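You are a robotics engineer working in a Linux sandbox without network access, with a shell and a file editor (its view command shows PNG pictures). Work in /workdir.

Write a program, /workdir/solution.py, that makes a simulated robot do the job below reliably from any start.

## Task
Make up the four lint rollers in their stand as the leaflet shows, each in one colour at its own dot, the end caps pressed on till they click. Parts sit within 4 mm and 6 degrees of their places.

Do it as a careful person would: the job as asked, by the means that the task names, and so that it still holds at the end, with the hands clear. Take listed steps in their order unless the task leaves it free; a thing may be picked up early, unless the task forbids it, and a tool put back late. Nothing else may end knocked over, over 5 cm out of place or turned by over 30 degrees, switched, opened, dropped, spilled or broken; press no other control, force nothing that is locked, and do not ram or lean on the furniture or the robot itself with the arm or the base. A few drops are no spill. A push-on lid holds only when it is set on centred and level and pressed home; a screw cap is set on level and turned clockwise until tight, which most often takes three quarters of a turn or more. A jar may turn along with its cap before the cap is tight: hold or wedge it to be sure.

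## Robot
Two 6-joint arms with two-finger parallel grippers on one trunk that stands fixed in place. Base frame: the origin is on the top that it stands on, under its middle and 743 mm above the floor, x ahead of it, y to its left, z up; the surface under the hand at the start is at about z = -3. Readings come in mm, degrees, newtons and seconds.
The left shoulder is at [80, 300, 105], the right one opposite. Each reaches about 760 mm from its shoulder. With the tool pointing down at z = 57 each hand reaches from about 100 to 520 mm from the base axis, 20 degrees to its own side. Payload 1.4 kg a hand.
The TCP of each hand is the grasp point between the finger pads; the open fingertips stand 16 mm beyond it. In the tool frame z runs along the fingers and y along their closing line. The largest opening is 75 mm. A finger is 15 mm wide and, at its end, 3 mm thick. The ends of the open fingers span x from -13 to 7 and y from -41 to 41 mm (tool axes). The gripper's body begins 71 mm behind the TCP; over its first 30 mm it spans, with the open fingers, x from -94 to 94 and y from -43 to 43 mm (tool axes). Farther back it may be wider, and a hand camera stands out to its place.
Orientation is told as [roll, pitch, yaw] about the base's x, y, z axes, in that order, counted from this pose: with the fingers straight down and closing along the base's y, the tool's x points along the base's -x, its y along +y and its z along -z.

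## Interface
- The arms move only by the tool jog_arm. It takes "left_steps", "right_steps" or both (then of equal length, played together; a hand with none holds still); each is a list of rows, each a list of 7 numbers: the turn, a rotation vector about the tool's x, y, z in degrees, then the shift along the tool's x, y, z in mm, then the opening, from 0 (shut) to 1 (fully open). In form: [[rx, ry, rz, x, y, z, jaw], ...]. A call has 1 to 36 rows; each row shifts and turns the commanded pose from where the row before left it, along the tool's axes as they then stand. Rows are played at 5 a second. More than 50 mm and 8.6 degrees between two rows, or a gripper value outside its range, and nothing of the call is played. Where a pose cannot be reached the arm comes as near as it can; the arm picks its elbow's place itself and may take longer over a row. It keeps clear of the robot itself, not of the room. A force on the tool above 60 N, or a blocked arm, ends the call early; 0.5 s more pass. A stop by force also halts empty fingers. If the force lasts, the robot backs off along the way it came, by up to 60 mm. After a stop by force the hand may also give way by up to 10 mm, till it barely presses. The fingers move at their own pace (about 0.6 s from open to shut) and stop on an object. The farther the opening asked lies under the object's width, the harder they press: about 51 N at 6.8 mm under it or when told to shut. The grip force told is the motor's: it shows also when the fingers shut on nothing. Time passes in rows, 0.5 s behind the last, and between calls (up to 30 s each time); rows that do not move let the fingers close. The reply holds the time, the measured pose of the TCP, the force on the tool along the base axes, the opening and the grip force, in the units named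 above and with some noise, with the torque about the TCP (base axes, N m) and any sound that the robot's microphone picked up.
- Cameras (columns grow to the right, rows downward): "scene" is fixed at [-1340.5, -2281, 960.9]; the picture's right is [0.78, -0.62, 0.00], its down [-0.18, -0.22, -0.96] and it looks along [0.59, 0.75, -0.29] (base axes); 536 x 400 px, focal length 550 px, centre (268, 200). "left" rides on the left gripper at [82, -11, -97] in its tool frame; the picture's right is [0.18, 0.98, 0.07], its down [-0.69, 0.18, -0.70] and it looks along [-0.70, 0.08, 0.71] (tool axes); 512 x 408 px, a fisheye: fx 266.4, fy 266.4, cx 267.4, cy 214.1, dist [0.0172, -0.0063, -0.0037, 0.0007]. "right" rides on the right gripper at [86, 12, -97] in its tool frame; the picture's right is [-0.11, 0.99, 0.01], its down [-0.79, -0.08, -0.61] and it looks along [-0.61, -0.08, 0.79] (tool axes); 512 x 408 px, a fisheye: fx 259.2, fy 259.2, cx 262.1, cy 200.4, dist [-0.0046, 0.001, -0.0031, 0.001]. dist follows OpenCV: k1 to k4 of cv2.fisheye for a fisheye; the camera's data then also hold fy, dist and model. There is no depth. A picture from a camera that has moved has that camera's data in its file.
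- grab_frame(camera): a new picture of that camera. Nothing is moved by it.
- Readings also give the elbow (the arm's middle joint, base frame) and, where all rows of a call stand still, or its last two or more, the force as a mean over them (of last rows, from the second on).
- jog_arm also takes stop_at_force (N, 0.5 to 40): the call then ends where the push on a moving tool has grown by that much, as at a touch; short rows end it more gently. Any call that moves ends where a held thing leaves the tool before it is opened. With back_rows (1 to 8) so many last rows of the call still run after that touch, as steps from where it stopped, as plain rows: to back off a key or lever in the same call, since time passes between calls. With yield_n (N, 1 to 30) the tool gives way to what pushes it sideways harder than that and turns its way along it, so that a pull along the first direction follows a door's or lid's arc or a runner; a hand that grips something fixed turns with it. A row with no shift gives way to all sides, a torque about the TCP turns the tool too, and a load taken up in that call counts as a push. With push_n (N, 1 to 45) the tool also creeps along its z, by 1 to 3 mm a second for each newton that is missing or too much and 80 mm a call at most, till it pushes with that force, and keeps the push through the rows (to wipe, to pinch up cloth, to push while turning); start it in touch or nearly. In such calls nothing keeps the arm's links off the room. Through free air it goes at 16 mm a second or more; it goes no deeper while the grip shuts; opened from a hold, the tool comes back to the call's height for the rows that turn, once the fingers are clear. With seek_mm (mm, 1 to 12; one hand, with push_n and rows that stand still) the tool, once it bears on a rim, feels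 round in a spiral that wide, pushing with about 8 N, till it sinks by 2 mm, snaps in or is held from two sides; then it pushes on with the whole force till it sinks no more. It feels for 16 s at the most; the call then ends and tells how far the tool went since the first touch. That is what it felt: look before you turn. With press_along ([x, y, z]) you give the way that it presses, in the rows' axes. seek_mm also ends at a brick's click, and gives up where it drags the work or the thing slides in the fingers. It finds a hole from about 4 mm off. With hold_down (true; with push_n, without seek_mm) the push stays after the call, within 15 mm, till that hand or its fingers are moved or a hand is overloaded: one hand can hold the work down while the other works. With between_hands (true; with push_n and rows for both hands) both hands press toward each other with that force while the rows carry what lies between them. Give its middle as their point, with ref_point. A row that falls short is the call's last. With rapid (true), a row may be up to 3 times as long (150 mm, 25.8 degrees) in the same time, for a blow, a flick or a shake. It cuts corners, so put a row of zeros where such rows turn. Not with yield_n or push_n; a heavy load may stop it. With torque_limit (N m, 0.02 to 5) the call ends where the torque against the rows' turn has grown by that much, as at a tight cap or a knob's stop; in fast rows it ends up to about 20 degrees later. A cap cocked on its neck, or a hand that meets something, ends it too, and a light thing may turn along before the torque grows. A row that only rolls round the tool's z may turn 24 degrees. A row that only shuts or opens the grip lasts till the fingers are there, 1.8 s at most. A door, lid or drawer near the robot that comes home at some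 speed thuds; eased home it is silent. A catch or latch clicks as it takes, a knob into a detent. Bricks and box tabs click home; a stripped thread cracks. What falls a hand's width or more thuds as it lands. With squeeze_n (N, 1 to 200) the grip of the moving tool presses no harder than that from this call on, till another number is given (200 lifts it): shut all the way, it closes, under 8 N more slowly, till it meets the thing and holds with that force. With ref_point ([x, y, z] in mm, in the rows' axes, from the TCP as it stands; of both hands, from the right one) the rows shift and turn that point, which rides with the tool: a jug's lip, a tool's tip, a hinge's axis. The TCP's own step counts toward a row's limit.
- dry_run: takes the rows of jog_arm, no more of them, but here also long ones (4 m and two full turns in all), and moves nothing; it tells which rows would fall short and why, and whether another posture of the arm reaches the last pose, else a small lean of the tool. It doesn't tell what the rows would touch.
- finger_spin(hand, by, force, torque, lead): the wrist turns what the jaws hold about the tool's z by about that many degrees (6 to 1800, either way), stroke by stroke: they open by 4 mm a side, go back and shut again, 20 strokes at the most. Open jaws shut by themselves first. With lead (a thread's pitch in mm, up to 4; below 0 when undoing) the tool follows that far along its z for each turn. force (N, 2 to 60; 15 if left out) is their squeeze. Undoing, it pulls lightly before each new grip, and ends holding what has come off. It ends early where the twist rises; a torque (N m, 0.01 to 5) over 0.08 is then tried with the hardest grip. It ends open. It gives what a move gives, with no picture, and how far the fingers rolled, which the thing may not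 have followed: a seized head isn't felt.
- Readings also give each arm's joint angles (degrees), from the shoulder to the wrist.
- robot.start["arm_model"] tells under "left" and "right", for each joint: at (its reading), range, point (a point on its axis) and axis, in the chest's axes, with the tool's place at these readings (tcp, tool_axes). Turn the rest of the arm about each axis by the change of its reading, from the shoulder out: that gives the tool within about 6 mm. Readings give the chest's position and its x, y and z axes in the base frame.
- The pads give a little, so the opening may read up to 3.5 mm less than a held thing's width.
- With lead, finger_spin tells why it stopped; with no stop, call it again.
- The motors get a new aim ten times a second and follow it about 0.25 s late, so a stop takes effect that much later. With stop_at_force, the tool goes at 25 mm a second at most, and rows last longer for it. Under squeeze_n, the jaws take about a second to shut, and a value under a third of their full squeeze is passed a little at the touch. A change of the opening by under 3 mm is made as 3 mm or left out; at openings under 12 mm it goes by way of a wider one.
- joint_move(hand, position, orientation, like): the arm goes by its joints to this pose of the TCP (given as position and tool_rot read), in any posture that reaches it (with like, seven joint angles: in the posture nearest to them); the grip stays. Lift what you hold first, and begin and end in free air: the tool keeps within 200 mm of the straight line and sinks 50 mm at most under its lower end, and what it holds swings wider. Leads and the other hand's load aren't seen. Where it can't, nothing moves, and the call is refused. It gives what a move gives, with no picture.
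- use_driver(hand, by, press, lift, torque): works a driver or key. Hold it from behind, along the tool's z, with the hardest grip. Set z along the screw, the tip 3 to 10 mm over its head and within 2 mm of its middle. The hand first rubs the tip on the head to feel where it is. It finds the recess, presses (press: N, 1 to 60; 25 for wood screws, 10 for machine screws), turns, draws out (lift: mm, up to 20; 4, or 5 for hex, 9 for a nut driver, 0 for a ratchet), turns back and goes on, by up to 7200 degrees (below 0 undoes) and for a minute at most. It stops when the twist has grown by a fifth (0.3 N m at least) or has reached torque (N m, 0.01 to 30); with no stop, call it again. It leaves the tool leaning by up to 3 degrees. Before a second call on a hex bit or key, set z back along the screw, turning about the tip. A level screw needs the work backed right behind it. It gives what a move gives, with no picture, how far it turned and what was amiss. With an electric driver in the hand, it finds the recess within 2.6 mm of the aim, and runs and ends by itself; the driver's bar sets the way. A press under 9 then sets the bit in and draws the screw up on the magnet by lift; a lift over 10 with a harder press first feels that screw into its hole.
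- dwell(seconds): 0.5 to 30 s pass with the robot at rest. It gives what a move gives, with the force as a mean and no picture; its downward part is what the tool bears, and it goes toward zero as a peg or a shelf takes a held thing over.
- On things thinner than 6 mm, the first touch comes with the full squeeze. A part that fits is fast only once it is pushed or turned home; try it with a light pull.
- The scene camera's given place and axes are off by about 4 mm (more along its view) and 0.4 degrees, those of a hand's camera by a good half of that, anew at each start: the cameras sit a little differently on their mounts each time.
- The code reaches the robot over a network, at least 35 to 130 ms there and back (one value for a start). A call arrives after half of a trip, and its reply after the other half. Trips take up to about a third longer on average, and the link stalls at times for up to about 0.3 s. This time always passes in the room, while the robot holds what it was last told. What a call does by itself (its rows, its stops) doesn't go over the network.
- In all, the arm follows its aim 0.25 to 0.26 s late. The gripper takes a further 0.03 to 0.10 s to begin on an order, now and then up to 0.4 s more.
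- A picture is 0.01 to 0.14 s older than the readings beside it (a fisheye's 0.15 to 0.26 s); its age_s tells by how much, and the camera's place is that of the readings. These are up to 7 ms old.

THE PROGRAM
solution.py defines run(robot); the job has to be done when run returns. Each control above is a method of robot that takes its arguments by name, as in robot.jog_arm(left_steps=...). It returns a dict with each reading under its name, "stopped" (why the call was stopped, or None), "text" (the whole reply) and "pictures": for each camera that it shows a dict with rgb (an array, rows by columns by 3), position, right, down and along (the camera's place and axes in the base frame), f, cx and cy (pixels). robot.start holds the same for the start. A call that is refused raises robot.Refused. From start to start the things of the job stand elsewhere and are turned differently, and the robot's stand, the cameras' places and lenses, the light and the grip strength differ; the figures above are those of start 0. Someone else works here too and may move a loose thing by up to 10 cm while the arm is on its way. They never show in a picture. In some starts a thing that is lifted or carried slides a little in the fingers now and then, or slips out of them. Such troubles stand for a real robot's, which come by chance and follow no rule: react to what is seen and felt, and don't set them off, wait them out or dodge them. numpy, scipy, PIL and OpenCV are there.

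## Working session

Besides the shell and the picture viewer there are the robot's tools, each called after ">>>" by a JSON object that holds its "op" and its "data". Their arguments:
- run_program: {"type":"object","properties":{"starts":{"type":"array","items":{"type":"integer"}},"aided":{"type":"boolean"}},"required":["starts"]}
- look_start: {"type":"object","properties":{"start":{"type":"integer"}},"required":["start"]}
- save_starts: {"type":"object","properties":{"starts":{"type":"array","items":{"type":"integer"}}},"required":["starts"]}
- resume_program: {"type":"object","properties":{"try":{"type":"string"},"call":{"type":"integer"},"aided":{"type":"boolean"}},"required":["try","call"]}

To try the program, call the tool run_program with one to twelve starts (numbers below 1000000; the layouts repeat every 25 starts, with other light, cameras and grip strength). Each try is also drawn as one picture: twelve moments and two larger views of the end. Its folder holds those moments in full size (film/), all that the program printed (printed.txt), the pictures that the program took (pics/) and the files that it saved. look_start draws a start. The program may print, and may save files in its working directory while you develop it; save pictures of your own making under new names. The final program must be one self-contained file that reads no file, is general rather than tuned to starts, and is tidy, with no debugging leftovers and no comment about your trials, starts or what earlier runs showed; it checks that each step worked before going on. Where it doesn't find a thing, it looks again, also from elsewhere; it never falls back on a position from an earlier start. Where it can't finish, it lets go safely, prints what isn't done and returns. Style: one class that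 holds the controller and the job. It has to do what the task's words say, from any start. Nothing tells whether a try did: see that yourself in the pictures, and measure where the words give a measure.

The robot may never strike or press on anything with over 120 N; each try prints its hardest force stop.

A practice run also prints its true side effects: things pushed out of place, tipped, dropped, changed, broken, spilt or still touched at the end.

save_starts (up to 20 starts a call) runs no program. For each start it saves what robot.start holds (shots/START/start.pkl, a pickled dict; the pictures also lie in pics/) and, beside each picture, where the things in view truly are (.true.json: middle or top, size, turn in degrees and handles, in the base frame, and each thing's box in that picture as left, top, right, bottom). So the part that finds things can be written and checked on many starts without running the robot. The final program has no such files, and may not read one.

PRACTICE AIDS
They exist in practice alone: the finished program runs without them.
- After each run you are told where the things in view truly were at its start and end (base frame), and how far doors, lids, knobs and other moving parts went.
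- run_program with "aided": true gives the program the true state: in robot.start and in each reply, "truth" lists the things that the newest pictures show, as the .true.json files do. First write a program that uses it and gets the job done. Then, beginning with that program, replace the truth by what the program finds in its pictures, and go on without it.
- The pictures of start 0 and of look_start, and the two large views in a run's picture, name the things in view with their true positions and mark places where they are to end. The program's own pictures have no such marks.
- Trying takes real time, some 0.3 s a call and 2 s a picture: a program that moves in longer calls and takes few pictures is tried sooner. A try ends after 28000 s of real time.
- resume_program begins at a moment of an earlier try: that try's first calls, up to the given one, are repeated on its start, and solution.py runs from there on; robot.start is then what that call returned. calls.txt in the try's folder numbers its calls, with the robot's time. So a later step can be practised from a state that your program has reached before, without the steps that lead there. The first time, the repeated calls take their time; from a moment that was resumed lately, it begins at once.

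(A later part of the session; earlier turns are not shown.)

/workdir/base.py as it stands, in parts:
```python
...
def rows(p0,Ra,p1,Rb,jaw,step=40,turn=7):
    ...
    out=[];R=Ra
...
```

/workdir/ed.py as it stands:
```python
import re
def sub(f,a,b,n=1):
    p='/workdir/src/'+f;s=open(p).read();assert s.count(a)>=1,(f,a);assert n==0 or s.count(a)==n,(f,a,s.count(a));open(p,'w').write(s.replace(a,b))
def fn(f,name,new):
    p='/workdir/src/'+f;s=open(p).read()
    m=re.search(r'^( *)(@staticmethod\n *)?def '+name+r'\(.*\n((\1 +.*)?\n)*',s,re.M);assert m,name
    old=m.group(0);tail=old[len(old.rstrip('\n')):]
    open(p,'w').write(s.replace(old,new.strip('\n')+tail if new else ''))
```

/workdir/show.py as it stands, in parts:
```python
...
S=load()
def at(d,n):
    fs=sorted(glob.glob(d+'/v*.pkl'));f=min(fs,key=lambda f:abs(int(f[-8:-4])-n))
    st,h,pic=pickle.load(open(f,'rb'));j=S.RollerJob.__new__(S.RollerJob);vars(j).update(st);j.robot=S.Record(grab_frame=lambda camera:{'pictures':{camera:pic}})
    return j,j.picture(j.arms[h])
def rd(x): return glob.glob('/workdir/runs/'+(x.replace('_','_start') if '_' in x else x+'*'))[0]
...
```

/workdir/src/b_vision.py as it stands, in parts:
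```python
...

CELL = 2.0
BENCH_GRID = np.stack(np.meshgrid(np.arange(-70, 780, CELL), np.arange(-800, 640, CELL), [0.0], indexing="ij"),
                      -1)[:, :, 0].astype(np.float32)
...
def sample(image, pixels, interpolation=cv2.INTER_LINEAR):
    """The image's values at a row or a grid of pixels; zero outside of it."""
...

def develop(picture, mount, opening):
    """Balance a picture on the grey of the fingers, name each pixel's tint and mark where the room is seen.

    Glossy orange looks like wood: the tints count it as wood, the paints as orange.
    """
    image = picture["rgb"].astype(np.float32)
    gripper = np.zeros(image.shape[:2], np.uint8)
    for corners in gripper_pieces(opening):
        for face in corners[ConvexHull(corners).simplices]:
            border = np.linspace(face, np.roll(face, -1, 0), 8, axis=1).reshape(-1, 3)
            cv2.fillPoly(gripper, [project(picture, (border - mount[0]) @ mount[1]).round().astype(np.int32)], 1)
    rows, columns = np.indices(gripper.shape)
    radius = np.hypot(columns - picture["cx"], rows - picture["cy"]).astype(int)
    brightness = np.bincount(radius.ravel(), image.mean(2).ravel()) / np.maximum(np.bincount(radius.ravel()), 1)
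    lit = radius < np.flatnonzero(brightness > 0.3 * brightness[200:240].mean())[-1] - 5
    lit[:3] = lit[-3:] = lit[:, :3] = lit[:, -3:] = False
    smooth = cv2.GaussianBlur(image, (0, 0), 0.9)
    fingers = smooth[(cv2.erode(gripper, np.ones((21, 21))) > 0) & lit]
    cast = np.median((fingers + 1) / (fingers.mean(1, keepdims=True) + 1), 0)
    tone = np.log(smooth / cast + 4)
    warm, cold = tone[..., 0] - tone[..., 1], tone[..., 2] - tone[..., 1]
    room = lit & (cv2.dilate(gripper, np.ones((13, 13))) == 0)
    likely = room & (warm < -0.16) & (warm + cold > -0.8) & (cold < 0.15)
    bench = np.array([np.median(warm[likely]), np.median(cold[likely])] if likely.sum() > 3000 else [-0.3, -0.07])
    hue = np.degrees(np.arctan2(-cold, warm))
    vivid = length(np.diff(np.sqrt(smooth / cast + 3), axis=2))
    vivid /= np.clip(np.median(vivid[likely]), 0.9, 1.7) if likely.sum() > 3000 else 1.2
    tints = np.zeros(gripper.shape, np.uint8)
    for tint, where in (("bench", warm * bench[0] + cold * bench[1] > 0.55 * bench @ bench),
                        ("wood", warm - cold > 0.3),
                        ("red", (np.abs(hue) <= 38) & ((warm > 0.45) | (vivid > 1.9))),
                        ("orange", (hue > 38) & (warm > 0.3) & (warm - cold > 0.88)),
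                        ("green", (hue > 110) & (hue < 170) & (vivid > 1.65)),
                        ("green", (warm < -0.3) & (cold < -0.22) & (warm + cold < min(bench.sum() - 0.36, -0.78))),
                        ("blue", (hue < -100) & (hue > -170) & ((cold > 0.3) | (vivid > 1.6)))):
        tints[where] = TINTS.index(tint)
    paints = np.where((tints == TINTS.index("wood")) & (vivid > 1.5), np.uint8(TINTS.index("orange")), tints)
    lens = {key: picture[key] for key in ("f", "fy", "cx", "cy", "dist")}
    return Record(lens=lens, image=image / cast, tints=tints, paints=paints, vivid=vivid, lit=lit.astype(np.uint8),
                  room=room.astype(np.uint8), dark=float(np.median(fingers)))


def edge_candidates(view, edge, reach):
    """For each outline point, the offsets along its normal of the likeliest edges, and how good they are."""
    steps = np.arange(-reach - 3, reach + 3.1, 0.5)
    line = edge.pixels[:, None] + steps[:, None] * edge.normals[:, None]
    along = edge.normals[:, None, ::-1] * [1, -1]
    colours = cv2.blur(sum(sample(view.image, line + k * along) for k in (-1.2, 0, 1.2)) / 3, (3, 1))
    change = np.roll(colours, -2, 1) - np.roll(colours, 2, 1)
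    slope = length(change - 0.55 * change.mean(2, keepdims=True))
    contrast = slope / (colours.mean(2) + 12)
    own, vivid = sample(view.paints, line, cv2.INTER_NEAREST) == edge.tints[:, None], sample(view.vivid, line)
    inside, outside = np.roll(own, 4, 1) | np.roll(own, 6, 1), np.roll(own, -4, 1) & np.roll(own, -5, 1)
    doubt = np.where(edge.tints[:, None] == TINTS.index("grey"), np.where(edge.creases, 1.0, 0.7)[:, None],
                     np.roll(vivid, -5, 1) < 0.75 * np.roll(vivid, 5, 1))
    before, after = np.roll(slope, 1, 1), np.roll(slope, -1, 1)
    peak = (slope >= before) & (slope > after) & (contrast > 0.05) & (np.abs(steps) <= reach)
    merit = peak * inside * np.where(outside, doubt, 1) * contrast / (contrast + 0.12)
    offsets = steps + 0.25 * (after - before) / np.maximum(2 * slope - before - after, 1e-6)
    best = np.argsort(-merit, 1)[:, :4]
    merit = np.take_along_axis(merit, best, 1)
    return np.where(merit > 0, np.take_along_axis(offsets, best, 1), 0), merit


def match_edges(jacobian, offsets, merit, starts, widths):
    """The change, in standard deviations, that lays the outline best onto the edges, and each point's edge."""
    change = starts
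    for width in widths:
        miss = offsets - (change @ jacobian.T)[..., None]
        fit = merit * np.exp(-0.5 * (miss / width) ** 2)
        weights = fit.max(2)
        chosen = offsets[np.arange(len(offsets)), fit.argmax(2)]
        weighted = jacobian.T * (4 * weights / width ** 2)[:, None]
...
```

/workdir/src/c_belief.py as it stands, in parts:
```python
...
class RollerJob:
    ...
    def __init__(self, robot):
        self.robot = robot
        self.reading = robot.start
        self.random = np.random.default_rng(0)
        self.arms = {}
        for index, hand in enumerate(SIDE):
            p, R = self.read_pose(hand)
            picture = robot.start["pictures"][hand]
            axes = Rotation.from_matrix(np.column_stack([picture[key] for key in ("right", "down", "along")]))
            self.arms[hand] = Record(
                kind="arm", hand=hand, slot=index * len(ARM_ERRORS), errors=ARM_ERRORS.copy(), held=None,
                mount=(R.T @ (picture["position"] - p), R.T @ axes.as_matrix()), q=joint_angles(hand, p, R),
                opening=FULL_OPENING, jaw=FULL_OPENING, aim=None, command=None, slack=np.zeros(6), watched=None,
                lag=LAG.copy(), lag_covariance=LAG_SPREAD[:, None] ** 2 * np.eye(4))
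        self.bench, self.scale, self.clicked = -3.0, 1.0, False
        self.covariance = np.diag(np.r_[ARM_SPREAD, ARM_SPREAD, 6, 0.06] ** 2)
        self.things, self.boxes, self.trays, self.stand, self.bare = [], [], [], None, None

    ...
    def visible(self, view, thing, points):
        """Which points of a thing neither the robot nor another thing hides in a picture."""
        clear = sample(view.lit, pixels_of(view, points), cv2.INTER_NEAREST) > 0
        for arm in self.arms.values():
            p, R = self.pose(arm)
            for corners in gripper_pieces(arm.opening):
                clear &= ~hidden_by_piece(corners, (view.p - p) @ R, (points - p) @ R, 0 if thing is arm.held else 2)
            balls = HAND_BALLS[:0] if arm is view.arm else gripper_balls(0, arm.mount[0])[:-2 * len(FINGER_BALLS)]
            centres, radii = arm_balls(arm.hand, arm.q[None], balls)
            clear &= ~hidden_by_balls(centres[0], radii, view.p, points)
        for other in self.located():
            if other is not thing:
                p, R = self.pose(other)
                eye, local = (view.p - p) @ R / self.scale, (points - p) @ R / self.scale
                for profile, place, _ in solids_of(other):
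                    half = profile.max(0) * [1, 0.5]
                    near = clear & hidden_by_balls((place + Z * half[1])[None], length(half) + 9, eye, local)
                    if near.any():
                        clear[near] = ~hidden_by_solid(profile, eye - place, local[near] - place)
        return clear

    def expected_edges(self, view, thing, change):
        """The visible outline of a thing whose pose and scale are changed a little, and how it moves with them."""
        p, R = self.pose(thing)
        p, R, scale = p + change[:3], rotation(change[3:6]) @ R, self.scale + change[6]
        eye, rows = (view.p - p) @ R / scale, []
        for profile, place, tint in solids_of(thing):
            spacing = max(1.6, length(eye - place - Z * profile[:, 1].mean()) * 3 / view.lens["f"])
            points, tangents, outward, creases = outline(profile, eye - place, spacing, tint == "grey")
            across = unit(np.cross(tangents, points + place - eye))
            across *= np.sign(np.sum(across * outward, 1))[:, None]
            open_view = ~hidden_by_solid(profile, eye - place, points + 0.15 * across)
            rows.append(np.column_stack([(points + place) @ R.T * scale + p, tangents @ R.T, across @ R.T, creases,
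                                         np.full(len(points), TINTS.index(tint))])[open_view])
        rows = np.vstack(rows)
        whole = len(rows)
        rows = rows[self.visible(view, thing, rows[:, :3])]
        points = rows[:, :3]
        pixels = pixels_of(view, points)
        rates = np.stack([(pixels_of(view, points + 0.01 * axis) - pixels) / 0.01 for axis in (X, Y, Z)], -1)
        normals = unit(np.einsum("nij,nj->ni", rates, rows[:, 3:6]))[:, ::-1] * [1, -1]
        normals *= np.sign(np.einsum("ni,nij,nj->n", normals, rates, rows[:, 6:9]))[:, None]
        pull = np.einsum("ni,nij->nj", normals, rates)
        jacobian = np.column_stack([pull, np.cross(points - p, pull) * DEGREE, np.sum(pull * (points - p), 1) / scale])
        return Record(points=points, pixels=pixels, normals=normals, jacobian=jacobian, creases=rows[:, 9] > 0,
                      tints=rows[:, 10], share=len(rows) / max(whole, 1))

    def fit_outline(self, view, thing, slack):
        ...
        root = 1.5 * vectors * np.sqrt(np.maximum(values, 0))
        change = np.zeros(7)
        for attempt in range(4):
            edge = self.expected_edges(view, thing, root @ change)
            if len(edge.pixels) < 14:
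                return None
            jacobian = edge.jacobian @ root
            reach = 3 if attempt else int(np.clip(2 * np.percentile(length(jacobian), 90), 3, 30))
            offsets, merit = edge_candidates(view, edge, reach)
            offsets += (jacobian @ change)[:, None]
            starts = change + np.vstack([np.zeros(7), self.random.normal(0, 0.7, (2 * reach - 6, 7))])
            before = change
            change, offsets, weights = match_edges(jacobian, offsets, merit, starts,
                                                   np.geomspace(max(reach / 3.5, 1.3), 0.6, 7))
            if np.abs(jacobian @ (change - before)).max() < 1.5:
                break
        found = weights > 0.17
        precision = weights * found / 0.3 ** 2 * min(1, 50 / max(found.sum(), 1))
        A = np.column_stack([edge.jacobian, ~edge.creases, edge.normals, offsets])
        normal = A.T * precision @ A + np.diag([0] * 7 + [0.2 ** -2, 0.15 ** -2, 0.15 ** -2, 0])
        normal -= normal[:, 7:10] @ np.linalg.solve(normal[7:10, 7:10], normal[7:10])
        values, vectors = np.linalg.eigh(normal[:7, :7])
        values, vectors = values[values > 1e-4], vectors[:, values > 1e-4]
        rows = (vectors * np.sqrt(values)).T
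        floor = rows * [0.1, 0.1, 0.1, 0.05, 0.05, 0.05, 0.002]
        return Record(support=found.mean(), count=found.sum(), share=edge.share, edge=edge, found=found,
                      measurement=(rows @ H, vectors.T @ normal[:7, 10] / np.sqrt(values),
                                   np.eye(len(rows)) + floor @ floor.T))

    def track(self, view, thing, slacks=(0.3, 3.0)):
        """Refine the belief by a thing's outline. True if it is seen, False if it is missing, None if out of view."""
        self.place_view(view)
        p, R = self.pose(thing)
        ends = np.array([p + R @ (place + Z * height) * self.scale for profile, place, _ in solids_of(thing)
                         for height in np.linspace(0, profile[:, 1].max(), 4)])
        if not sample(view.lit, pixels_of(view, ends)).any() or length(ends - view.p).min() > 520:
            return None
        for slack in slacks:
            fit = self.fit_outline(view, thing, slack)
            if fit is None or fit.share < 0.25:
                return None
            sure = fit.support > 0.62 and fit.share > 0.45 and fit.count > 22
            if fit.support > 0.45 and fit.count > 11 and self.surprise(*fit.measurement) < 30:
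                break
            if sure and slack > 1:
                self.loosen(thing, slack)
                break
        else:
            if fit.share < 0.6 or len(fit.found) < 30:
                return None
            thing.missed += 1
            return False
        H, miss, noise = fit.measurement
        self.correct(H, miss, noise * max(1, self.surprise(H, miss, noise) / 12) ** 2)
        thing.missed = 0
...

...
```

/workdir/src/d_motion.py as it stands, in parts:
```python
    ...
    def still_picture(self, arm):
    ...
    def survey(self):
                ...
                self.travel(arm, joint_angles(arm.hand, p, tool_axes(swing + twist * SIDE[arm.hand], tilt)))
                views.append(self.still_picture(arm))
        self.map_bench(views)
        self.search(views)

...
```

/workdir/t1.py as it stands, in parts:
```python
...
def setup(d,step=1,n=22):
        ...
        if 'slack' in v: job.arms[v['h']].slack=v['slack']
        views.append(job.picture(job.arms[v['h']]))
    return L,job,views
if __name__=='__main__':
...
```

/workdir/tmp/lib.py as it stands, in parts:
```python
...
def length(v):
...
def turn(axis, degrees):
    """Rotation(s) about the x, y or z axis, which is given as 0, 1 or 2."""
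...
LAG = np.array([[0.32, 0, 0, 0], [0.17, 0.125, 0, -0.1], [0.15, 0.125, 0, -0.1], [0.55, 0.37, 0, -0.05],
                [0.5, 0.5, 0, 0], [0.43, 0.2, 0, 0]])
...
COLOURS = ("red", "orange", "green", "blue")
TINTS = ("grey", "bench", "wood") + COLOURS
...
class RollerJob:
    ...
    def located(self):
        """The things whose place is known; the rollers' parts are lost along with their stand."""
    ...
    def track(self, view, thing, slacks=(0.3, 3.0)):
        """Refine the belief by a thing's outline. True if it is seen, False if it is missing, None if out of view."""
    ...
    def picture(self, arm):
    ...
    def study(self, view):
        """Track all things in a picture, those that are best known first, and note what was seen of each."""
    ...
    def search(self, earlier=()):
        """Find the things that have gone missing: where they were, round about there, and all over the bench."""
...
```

View /workdir/tmp/a.png

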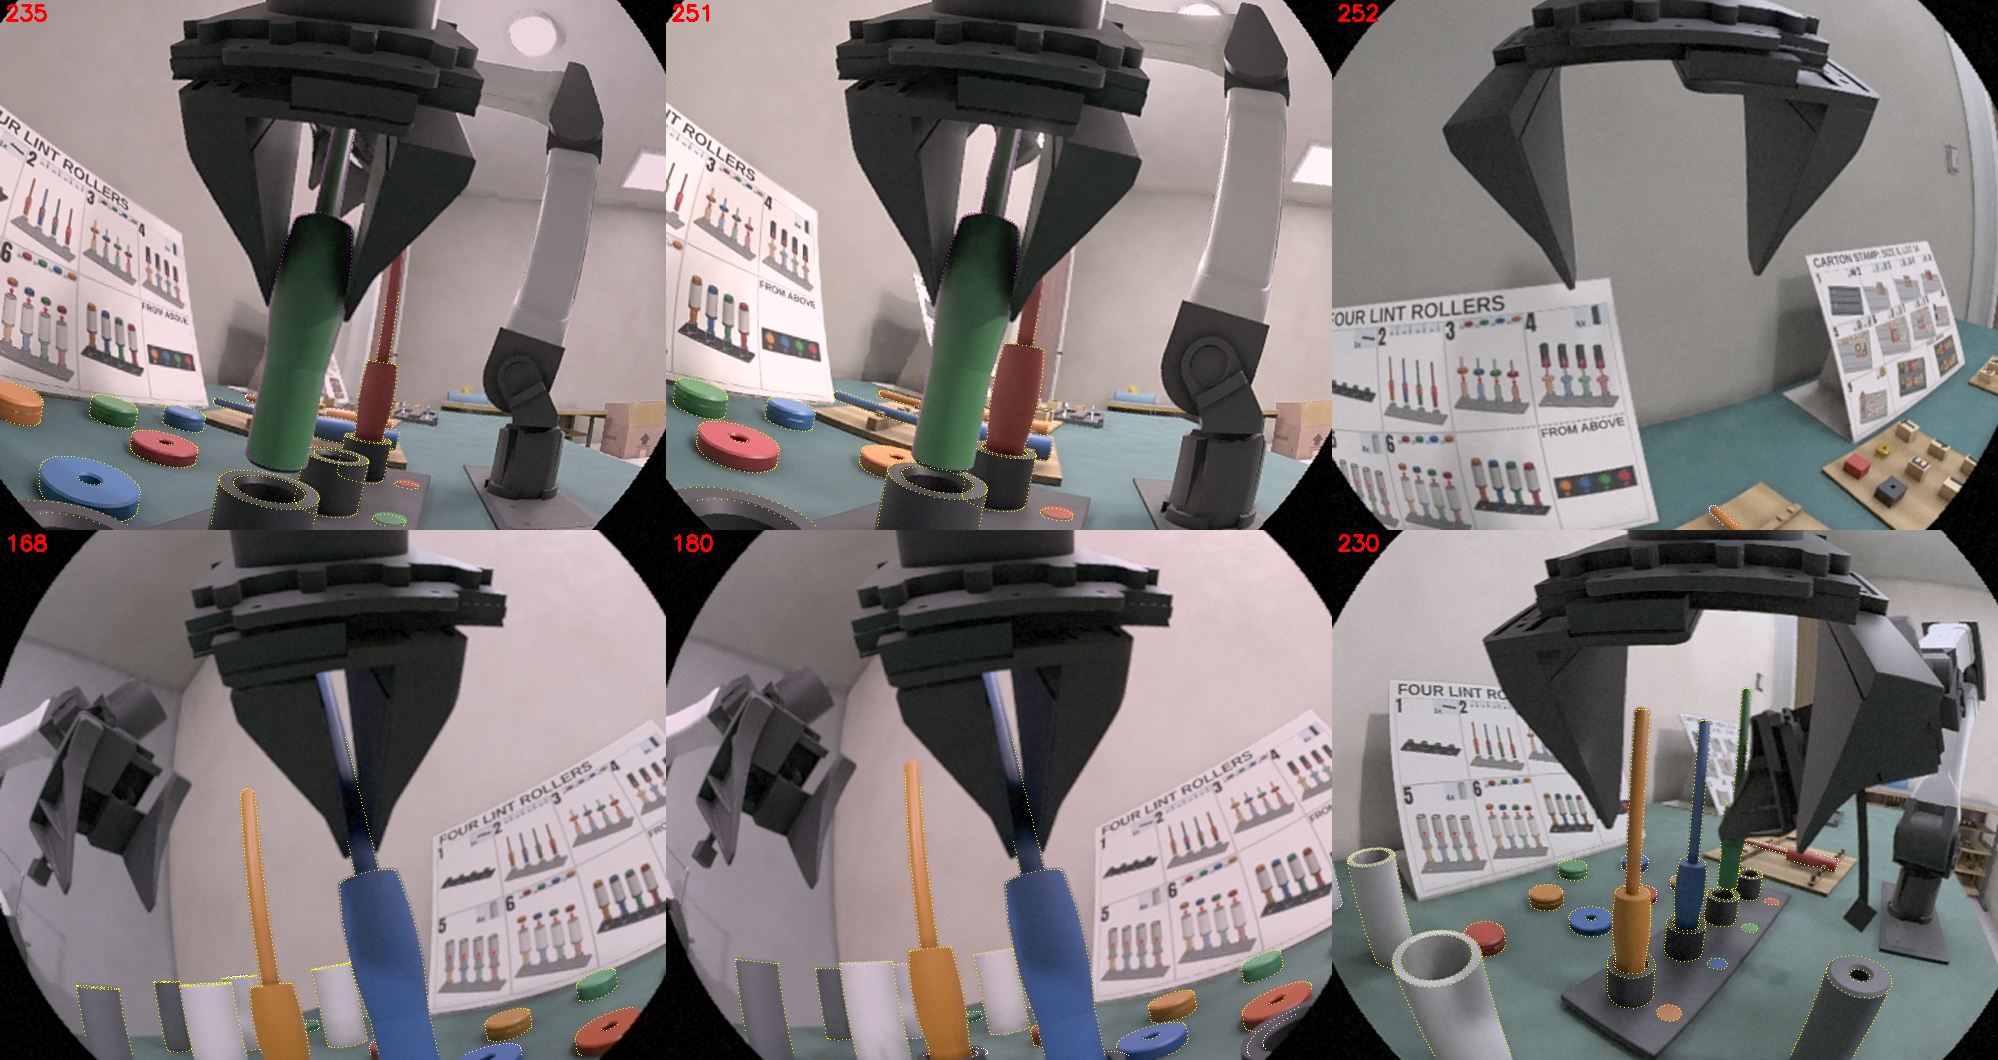

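```bash
cd /workdir && T=handle,blue UP=30 W=60 K=4 C=4 OMP_NUM_THREADS=1 python zoom.py 022_5:155 162 169 176 181 186 187 154
```

```text
(no output)
```

View /workdir/tmp/a.png

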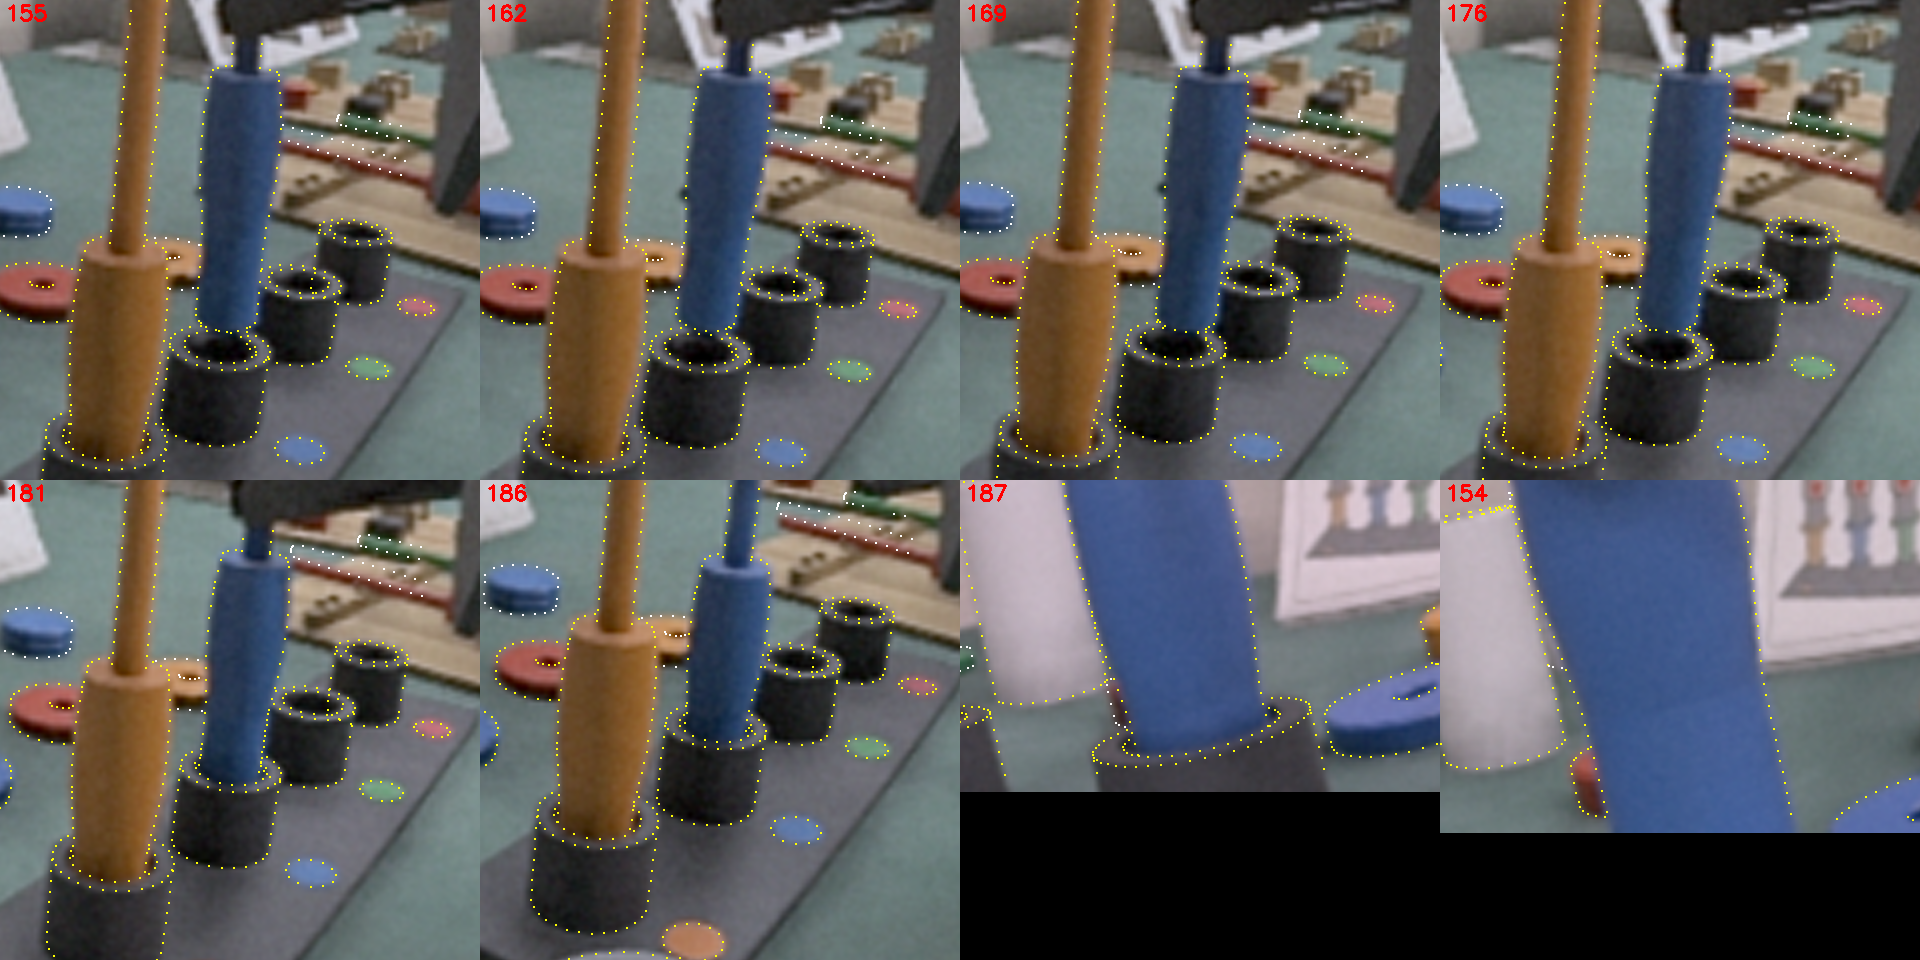

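```bash
cd /workdir && cat > t22.py <<'EOF'
"""tracking statistics over logged pictures: misses of things that are there, and false accepts of displaced beliefs"""
from show import *
import t1,copy,collections
for r in sys.argv[1:]:
    d=rd(r);src=d if os.path.exists(d+'/log.pkl') else rd('017_1');L,job,views=t1.setup(src)
    C=collections.Counter();bad=[];sup=collections.defaultdict(list);fa=[];rng=np.random.default_rng(0)
    for f in sorted(glob.glob(d+'/v*.pkl'))[::int(os.environ.get('STEP',1))]:
        n=int(f[-8:-4]);j,v=at(d,n,job);j.study(v)
        for t in j.located():
            C[v.seen[t.slot]]+=1
            if v.seen[t.slot] is False: bad.append('%d%s%s'%(n,t.colour[0],t.kind))
        c=[t for t in j.located() if v.seen[t.slot] and t.rest in('standing','lying') and S.length(t.p-v.p)<300]
        if c:
            t=c[rng.integers(len(c))];p=t.p.copy();sh=rng.choice([8,15,25,50]);t.p=p+S.turn(2,rng.uniform(0,360))@S.X*sh;x=j.track(v,t)
            k='wrong' if x and S.length(t.p-p)>3 else x;C[int(sh),k]+=1
            if k=='wrong': fa.append('%d%s%s%d:%.0f'%(n,t.colour[0],t.kind,sh,S.length(t.p-p)))
    print(r,{k:C[k] for k in (True,False,None)},*['%d:%s'%(s,[C[s,k] for k in (True,False,None,'wrong')]) for s in (8,15,25,50)]);print('  miss',*bad[:40]);print('  false',*fa)
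EOF
python - <<'EOF'
import re
s=open('/workdir/show.py').read()
s=s.replace("def at(d,n):","def at(d,n,job=None):").replace("    return j,j.picture(j.arms[h])","""    if not hasattr(j.arms[h],'palettes'):
        import t1
        job=job or t1.setup(d if os.path.exists(d+'/log.pkl') else rd('017_1'))[1]
        for k in j.arms: j.arms[k].palettes=getattr(job.arms[k],'palettes',[])
    return j,j.picture(j.arms[h])""")
open('/workdir/show.py','w').write(s)
EOF
(OMP_NUM_THREADS=1 STEP=2 python t22.py 022_0 022_2 017_1 > tmp/o1.txt & OMP_NUM_THREADS=1 STEP=2 python t22.py 022_4 022_5 019_1 > tmp/o2.txt; wait); cat tmp/o1.txt tmp/o2.txt
```

```text
022_0 {True: 582, False: 27, None: 1071} 8:[12, 1, 1, 1] 15:[7, 2, 7, 0] 25:[3, 5, 3, 2] 50:[0, 10, 6, 1]
  miss 179ocap 191ocap 200oring 205oring 212oring 228ocap 237ghandle 243ghandle 247ghandle 311ghandle 317ghandle 330ghandle 337ghandle 343ghandle 358ghandle 362ghandle 368ghandle 374oring 374ghandle 383oring 383ghandle 388ghandle 392ghandle 399ghandle 515bring 519bring 532bring
  false 107gcore25:9 130bhandle50:7 138bhandle8:3 454gring25:8
022_2 {True: 399, False: 11, None: 534} 8:[6, 0, 1, 1] 15:[7, 0, 1, 1] 25:[2, 3, 4, 1] 50:[0, 4, 4, 0]
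  miss 137bhandle 195oring 195ghandle 200oring 200ghandle 207oring 207ghandle 241ghandle 257bring 374oring 402oring
  false 152rhandle8:5 189rhandle25:9 221rhandle15:3
017_1 {True: 276, False: 0, None: 375} 8:[5, 0, 1, 0] 15:[9, 0, 2, 0] 25:[2, 0, 3, 1] 50:[0, 4, 1, 0]
  miss
  false 82bhandle25:4
022_4 {True: 364, False: 18, None: 668} 8:[8, 0, 0, 1] 15:[7, 0, 2, 0] 25:[4, 3, 3, 2] 50:[0, 7, 3, 1]
  miss 187ghandle 192oring 192ocap 192gcap 192ghandle 197ghandle 227ghandle 234ghandle 287gcore 287grefill 296gcore 308rring 352bring 363bring 385gring 407gring 430gring 452gring
  false 83bhandle25:3 93rhandle8:3 352grefill25:7 438grefill50:62
022_5 {True: 528, False: 8, None: 597} 8:[5, 0, 1, 0] 15:[8, 0, 0, 4] 25:[3, 4, 3, 0] 50:[0, 9, 3, 0]
  miss 206ghandle 210ghandle 241oring 241ghandle 261rhandle 261ghandle 265ghandle 418bring
  false 90ghandle15:6 214gcore15:4 235gcore15:4 596gcore15:5
019_1 {True: 632, False: 3, None: 1108} 8:[6, 0, 0, 1] 15:[6, 0, 1, 0] 25:[3, 4, 1, 0] 50:[0, 7, 2, 0]
  miss 307oring 312oring 376bring
  false 445grefill8:8
```

```bash
cd /workdir && cat > e1.py <<'EOF'
from ed import *
sub('b_vision.py','''def develop(picture, mount, opening):
    """Balance a picture on the grey of the fingers, name each pixel's tint and mark where the room is seen.

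    Glossy orange looks like wood: the tints count it as wood, the paints as orange.
    """''','''def develop(picture, mount, opening, palettes):
    """Balance a picture on the grey of the fingers, name each pixel's tint and mark where the room is seen.

    A palette holds a picture's colour cast and the bench's tone; those of earlier pictures steady this one's.
    Glossy orange looks like wood: the tints count it as wood, the paints as orange.
    """''')
sub('b_vision.py','''    cast = np.median((fingers + 1) / (fingers.mean(1, keepdims=True) + 1), 0)
''','''    palette = Record(cast=np.median((fingers + 1) / (fingers.mean(1, keepdims=True) + 1), 0))
    cast = np.median([each.cast for each in palettes + [palette]], 0)
''')
sub('b_vision.py','''    bench = np.array([np.median(warm[likely]), np.median(cold[likely])] if likely.sum() > 3000 else [-0.3, -0.07])
''','''    palette.bench = np.vstack([np.column_stack([warm[likely], cold[likely]])[::1000], [-0.28, -0.07]])
    bench = np.median(np.vstack([each.bench for each in palettes + [palette]]), 0)
''')
sub('b_vision.py','dark=float(np.median(fingers)))','dark=float(np.median(fingers)), palette=palette)')
sub('b_vision.py','''CELL = 2.0
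''','''# How much it counts if a thing of one tint (rows) shows another (columns), as it may in gloss, shade or cast light.
LIKENESS = np.array([[1, 0.25, 0, 0, 0, 0, 0], [0, 1, 0, 0, 0, 0, 0], [0, 0, 1, 0, 0, 0, 0],
                     [0.5, 0, 0.5, 1, 0.4, 0, 0], [0.5, 0, 0.6, 0.5, 1, 0, 0], [0.4, 0.6, 0.4, 0, 0, 1, 0],
                     [0.5, 0.4, 0, 0, 0, 0, 1]])
CELL = 2.0
''')
fn('b_vision.py','edge_candidates','''
def edge_candidates(view, edge, reach):
    """For each outline point, the offsets along its normal of the likeliest edges, and how good they are."""
    steps = np.arange(-reach - 3, reach + 3.1, 0.5)
    line = edge.pixels[:, None] + steps[:, None] * edge.normals[:, None]
    along = edge.normals[:, None, ::-1] * [1, -1]
    colours = cv2.blur(sum(sample(view.image, line + k * along) for k in (-1.2, 0, 1.2)) / 3, (3, 1))
    change = np.roll(colours, -2, 1) - np.roll(colours, 2, 1)
    slope = length(change - 0.55 * change.mean(2, keepdims=True))
    contrast = slope / (colours.mean(2) + 12)
    own = LIKENESS[edge.tints[:, None], sample(view.paints, line, cv2.INTER_NEAREST)]
    inside = np.maximum(np.roll(own, 4, 1), np.roll(own, 6, 1))
    outside = np.minimum(np.roll(own, -4, 1), np.roll(own, -5, 1)) == 1
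    vivid = sample(view.vivid, line)
    doubt = np.where(edge.tints[:, None] == TINTS.index("grey"), np.where(edge.creases, 1.0, 0.7)[:, None],
                     np.roll(vivid, -5, 1) < 0.75 * np.roll(vivid, 5, 1))
    before, after = np.roll(slope, 1, 1), np.roll(slope, -1, 1)
    peak = (slope >= before) & (slope > after) & (contrast > 0.05) & (np.abs(steps) <= reach)
    merit = peak * inside * np.where(outside, doubt, 1) * contrast / (contrast + 0.12)
    offsets = steps + 0.25 * (after - before) / np.maximum(2 * slope - before - after, 1e-6)
    best = np.argsort(-merit, 1)[:, :4]
    merit = np.take_along_axis(merit, best, 1)
    return np.where(merit > 0, np.take_along_axis(offsets, best, 1), 0), merit


def own_paint(view, edge, offsets=0):
    """Which points of an outline, moved outward by the offsets, have the thing's own paint just inside."""
    inward = np.subtract(offsets, [[1.5], [3]])[..., None] * edge.normals
    return (sample(view.paints, edge.pixels + inward, cv2.INTER_NEAREST) == edge.tints).any(0)
''')
sub('c_belief.py','tints=rows[:, 10], share','tints=rows[:, 10].astype(int), share')
sub('c_belief.py','''        return Record(support=found.mean(), count=found.sum(), share=edge.share, edge=edge, found=found,
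''','''        support = min(found.mean(), 2 * np.mean(found & own_paint(view, edge, offsets - jacobian @ before)))
        return Record(support=support, count=found.sum(), share=edge.share, edge=edge, found=found,
''')
sub('c_belief.py','''            if fit.share < 0.6 or len(fit.found) < 30:
                return None''','''            painted = thing.colour in COLOURS and own_paint(view, self.expected_edges(view, thing, np.zeros(7))).mean()
            if fit.share < 0.6 or len(fit.found) < 30 or painted > 0.5:
                return None''')
sub('c_belief.py','''                       arm.opening)
''','''                       arm.opening, arm.palettes)
''')
sub('c_belief.py','''                lag=LAG.copy(),''','''                palettes=[], failures=[], lag=LAG.copy(),''')
sub('d_motion.py','''                views.append(self.still_picture(arm))
''','''                views.append(self.still_picture(arm))
                arm.palettes.append(views[-1].palette)
''')
s=open('t1.py').read().replace("        views.append(job.picture(job.arms[v['h']]))\n","        views.append(job.picture(job.arms[v['h']]));job.arms[v['h']].palettes.append(views[-1].palette)\n");open('t1.py','w').write(s)
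EOF
python e1.py; cat > tt.sh <<'EOF'
(OMP_NUM_THREADS=1 STEP=2 python t22.py 022_0 022_2 017_1 > tmp/o1.txt & OMP_NUM_THREADS=1 STEP=2 python t22.py 022_4 022_5 019_1 > tmp/o2.txt; wait); cat tmp/o1.txt tmp/o2.txt
EOF
bash tt.sh
```

```text
022_0 {True: 627, False: 1, None: 1052} 8:[12, 0, 1, 1] 15:[16, 0, 2, 0] 25:[3, 3, 3, 2] 50:[0, 8, 7, 3]
  miss 532bring
  false 107gcore25:9 130bhandle50:13 138bhandle8:3 212bhandle25:25 228ocap50:25 454gring50:27
022_2 {True: 412, False: 2, None: 530} 8:[7, 0, 1, 1] 15:[5, 0, 1, 2] 25:[4, 2, 5, 1] 50:[0, 2, 4, 0]
  miss 137bhandle 257bring
  false 137ghandle15:3 152rhandle8:5 189rhandle25:13 221rhandle15:4
017_1 {True: 277, False: 0, None: 374} 8:[5, 0, 1, 0] 15:[9, 0, 2, 0] 25:[2, 0, 3, 1] 50:[0, 4, 1, 0]
  miss
  false 82bhandle25:4
022_4 {True: 394, False: 3, None: 653} 8:[8, 0, 0, 1] 15:[7, 0, 2, 0] 25:[4, 2, 4, 2] 50:[0, 8, 2, 1]
  miss 287gcore 287grefill 296gcore
  false 83bhandle25:3 93rhandle8:3 352grefill25:8 438grefill50:62
022_5 {True: 550, False: 1, None: 582} 8:[5, 0, 1, 0] 15:[6, 0, 3, 3] 25:[4, 3, 3, 0] 50:[0, 8, 4, 0]
  miss 261rhandle
  false 214gcore15:4 235gcore15:4 596gcore15:5
019_1 {True: 642, False: 0, None: 1101} 8:[6, 0, 0, 1] 15:[6, 0, 1, 0] 25:[3, 4, 1, 0] 50:[0, 6, 3, 0]
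  miss
  false 445grefill8:8
```

```bash
cd /workdir && OMP_NUM_THREADS=1 K=1.4 TOP=60 python show.py 022_0:532 022_4:287 296 022_5:261
```

```text
(no output)
```

View /workdir/tmp/a.png

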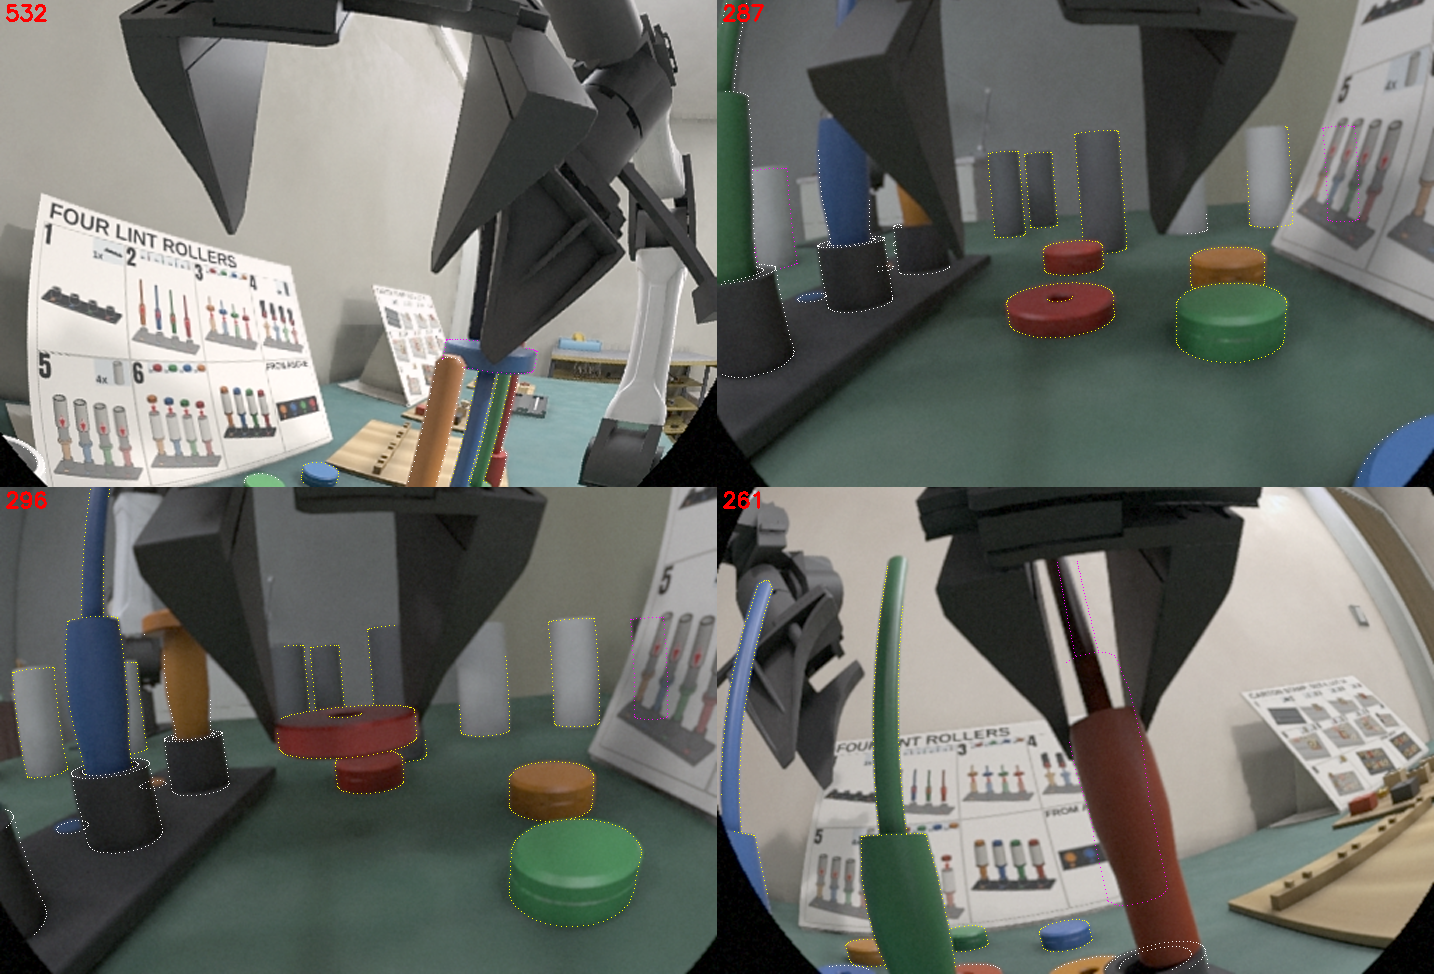

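```bash
cd /workdir && cat > slides.py <<'EOF'
import sys,re,glob,numpy as np
for f in sorted(sum([glob.glob('runs/%s*/log.txt'%a) for a in sys.argv[1:]],[])):
    last=None
    for l in open(f):
        if 'MOVE' in l: last=None;w=l.split()[4]+' '+re.search(r'lean.*slide',l).group(0)[:-6]
        m=re.search(r"held', (\w+)\) \[(.*?)\] \[(.*?)\]",l)
        if m:
            p,a=(np.array(m.group(i).split(),float) for i in (2,3));g=p-a*(p@a);h=-p@a/np.linalg.norm(a)
            if last and (abs(h-last[0])>2.5 or np.linalg.norm(g-last[1])>2.5 or np.linalg.norm(a-last[2])>0.07): print(f[5:-8],l.split()[0],w,'along %.1f'%(h-last[0]),'aside',(g-last[1]).round(1),'turn %.0f'%np.degrees(np.linalg.norm(a-last[2])))
            last=(h,g,a)
EOF
python slides.py 017 019 022
```

```text
017_start1 100 ohandle lean 75 h 117 along -0.5 aside [-3.   3.7  2.4] turn 1
017_start1 110 ohandle lean 75 h 117 along 0.5 aside [ 2.1 -3.2 -3. ] turn 2
017_start1 146 ohandle lean 65 h 71 along -0.8 aside [-1.7 -1.6  5.3] turn 1
017_start1 182 rhandle lean 80 h 117 along -2.2 aside [0.2 1.3 3.8] turn 1
017_start1 228 ghandle lean 75 h 117 along 0.2 aside [0.2 2.6 3. ] turn 3
017_start1 234 ghandle lean 75 h 117 along -0.2 aside [-0.3 -2.3 -1.3] turn 1
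019_start1 301 oring lean 40 h 19 along 0.5 aside [-2.7  0.3  2.8] turn 5
019_start1 346 gring lean 35 h 19 along -3.4 aside [ 4.1  1.  -4. ] turn 5
019_start1 461 gcore1 lean 42 h 62 along 1.1 aside [-2.3 -2.   2.5] turn 4
019_start1 581 gcore2 lean 50 h 62 along 1.0 aside [ 0.7 -0.2 -2.3] turn 5
022_start0 99 rhandle lean 75 h 118 along -0.2 aside [ 1.2 -1.2  3.5] turn 2
022_start0 146 ghandle lean 80 h 117 along 0.0 aside [-0.5  1.9  3.8] turn 3
022_start0 156 ghandle lean 80 h 117 along -0.8 aside [-0.  -3.   0.2] turn 2
022_start0 168 ghandle lean 80 h 117 along 1.0 aside [-1.3  6.1 -0.4] turn 3
022_start0 478 bhandle lean 75 h 118 along 0.7 aside [-2.3  5.3  4.1] turn 4
022_start0 484 bhandle lean 75 h 118 along -0.7 aside [ 0.5 -5.1 -3.5] turn 4
022_start0 485 bhandle lean 75 h 118 along -0.3 aside [-0.9  0.1  2.4] turn 2
022_start0 523 bring lean 45 h 18 along 1.9 aside [ 0.7  0.3 -2.1] turn 9
022_start2 99 ohandle lean 85 h 114 along -1.7 aside [-1.4 -1.5  3.6] turn 3
022_start2 105 ohandle lean 85 h 114 along 1.3 aside [ 1.5  1.5 -4.1] turn 3
022_start2 106 ohandle lean 85 h 114 along 0.3 aside [-1.  -0.8  4.7] turn 4
022_start2 158 bhandle lean 80 h 115 along 0.2 aside [-0.3  0.3 -0.3] turn 5
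022_start2 162 bhandle lean 80 h 115 along -0.2 aside [0.4 5.3 4.8] turn 4
022_start2 168 bhandle lean 80 h 115 along 0.2 aside [ 0.1 -5.3 -4.2] turn 4
022_start2 169 bhandle lean 80 h 115 along -0.4 aside [-0.5 -0.9  3.3] turn 2
022_start4 105 ohandle lean 85 h 108 along -0.1 aside [0.3 0.1 2.6] turn 1
022_start4 151 bhandle lean 80 h 109 along -1.3 aside [-0.8  6.3 12. ] turn 9
022_start4 159 bhandle lean 80 h 109 along 1.5 aside [  0.   -5.9 -13.2] turn 7
022_start4 198 ghandle lean 75 h 65 along 3.6 aside [ 0.3 -5.5  0.6] turn 6
022_start4 304 rring lean 45 h 18 along 2.3 aside [-1.  -1.2  3.3] turn 9
022_start4 315 rring lean 45 h 18 along -4.1 aside [ 2.6  0.8 -4.3] turn 6
022_start4 354 bring lean 45 h 18 along -1.0 aside [ 3.2  1.6 -2.4] turn 7
022_start4 368 bring lean 45 h 18 along -1.0 aside [ 1.8 -0.4 -2.9] turn 8
022_start5 155 bhandle lean 75 h 105 along -0.7 aside [-2.2  1.8  4.6] turn 3
022_start5 161 bhandle lean 75 h 105 along 0.4 aside [ 1.7 -1.6 -1.1] turn 1
022_start5 265 rhandle lean 70 h 63 along 19.5 aside [ 5.4  1.3 -9.8] turn 7
```

```bash
cd /workdir && grep -h "held'" runs/022_start4/log.txt | sed -n '7,13p' | cut -c1-120; OMP_NUM_THREADS=1 K=1.2 TOP=0 C=3 python show.py 022_4:143 151 159 022_2:158 162 168
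```

```text
132   look right seen 6 missed ('| held', True) [106.67   0.22  26.32] [-0.98  0.02 -0.21]
138   look right seen 10 missed ('| held', True) [107.85   0.38  25.12] [-0.98  0.02 -0.21]
141   look right seen 9 missed ('| held', True) [108.1    0.42  24.87] [-0.98  0.02 -0.2 ]
142   look left seen 12 missed ('| held', True) [108.16   0.49  24.24] [-0.98  0.01 -0.18]
150   look right seen 9 missed ('| held', True) [108.58   0.51  23.84] [-0.98  0.01 -0.18]
151   look left seen 12 missed ('| held', True) [109.3    1.27  20.31] [-1.    0.06 -0.04]
159   look right seen 9 missed ('| held', True) [109.64   0.89  19.41] [-0.99  0.01 -0.15]
```

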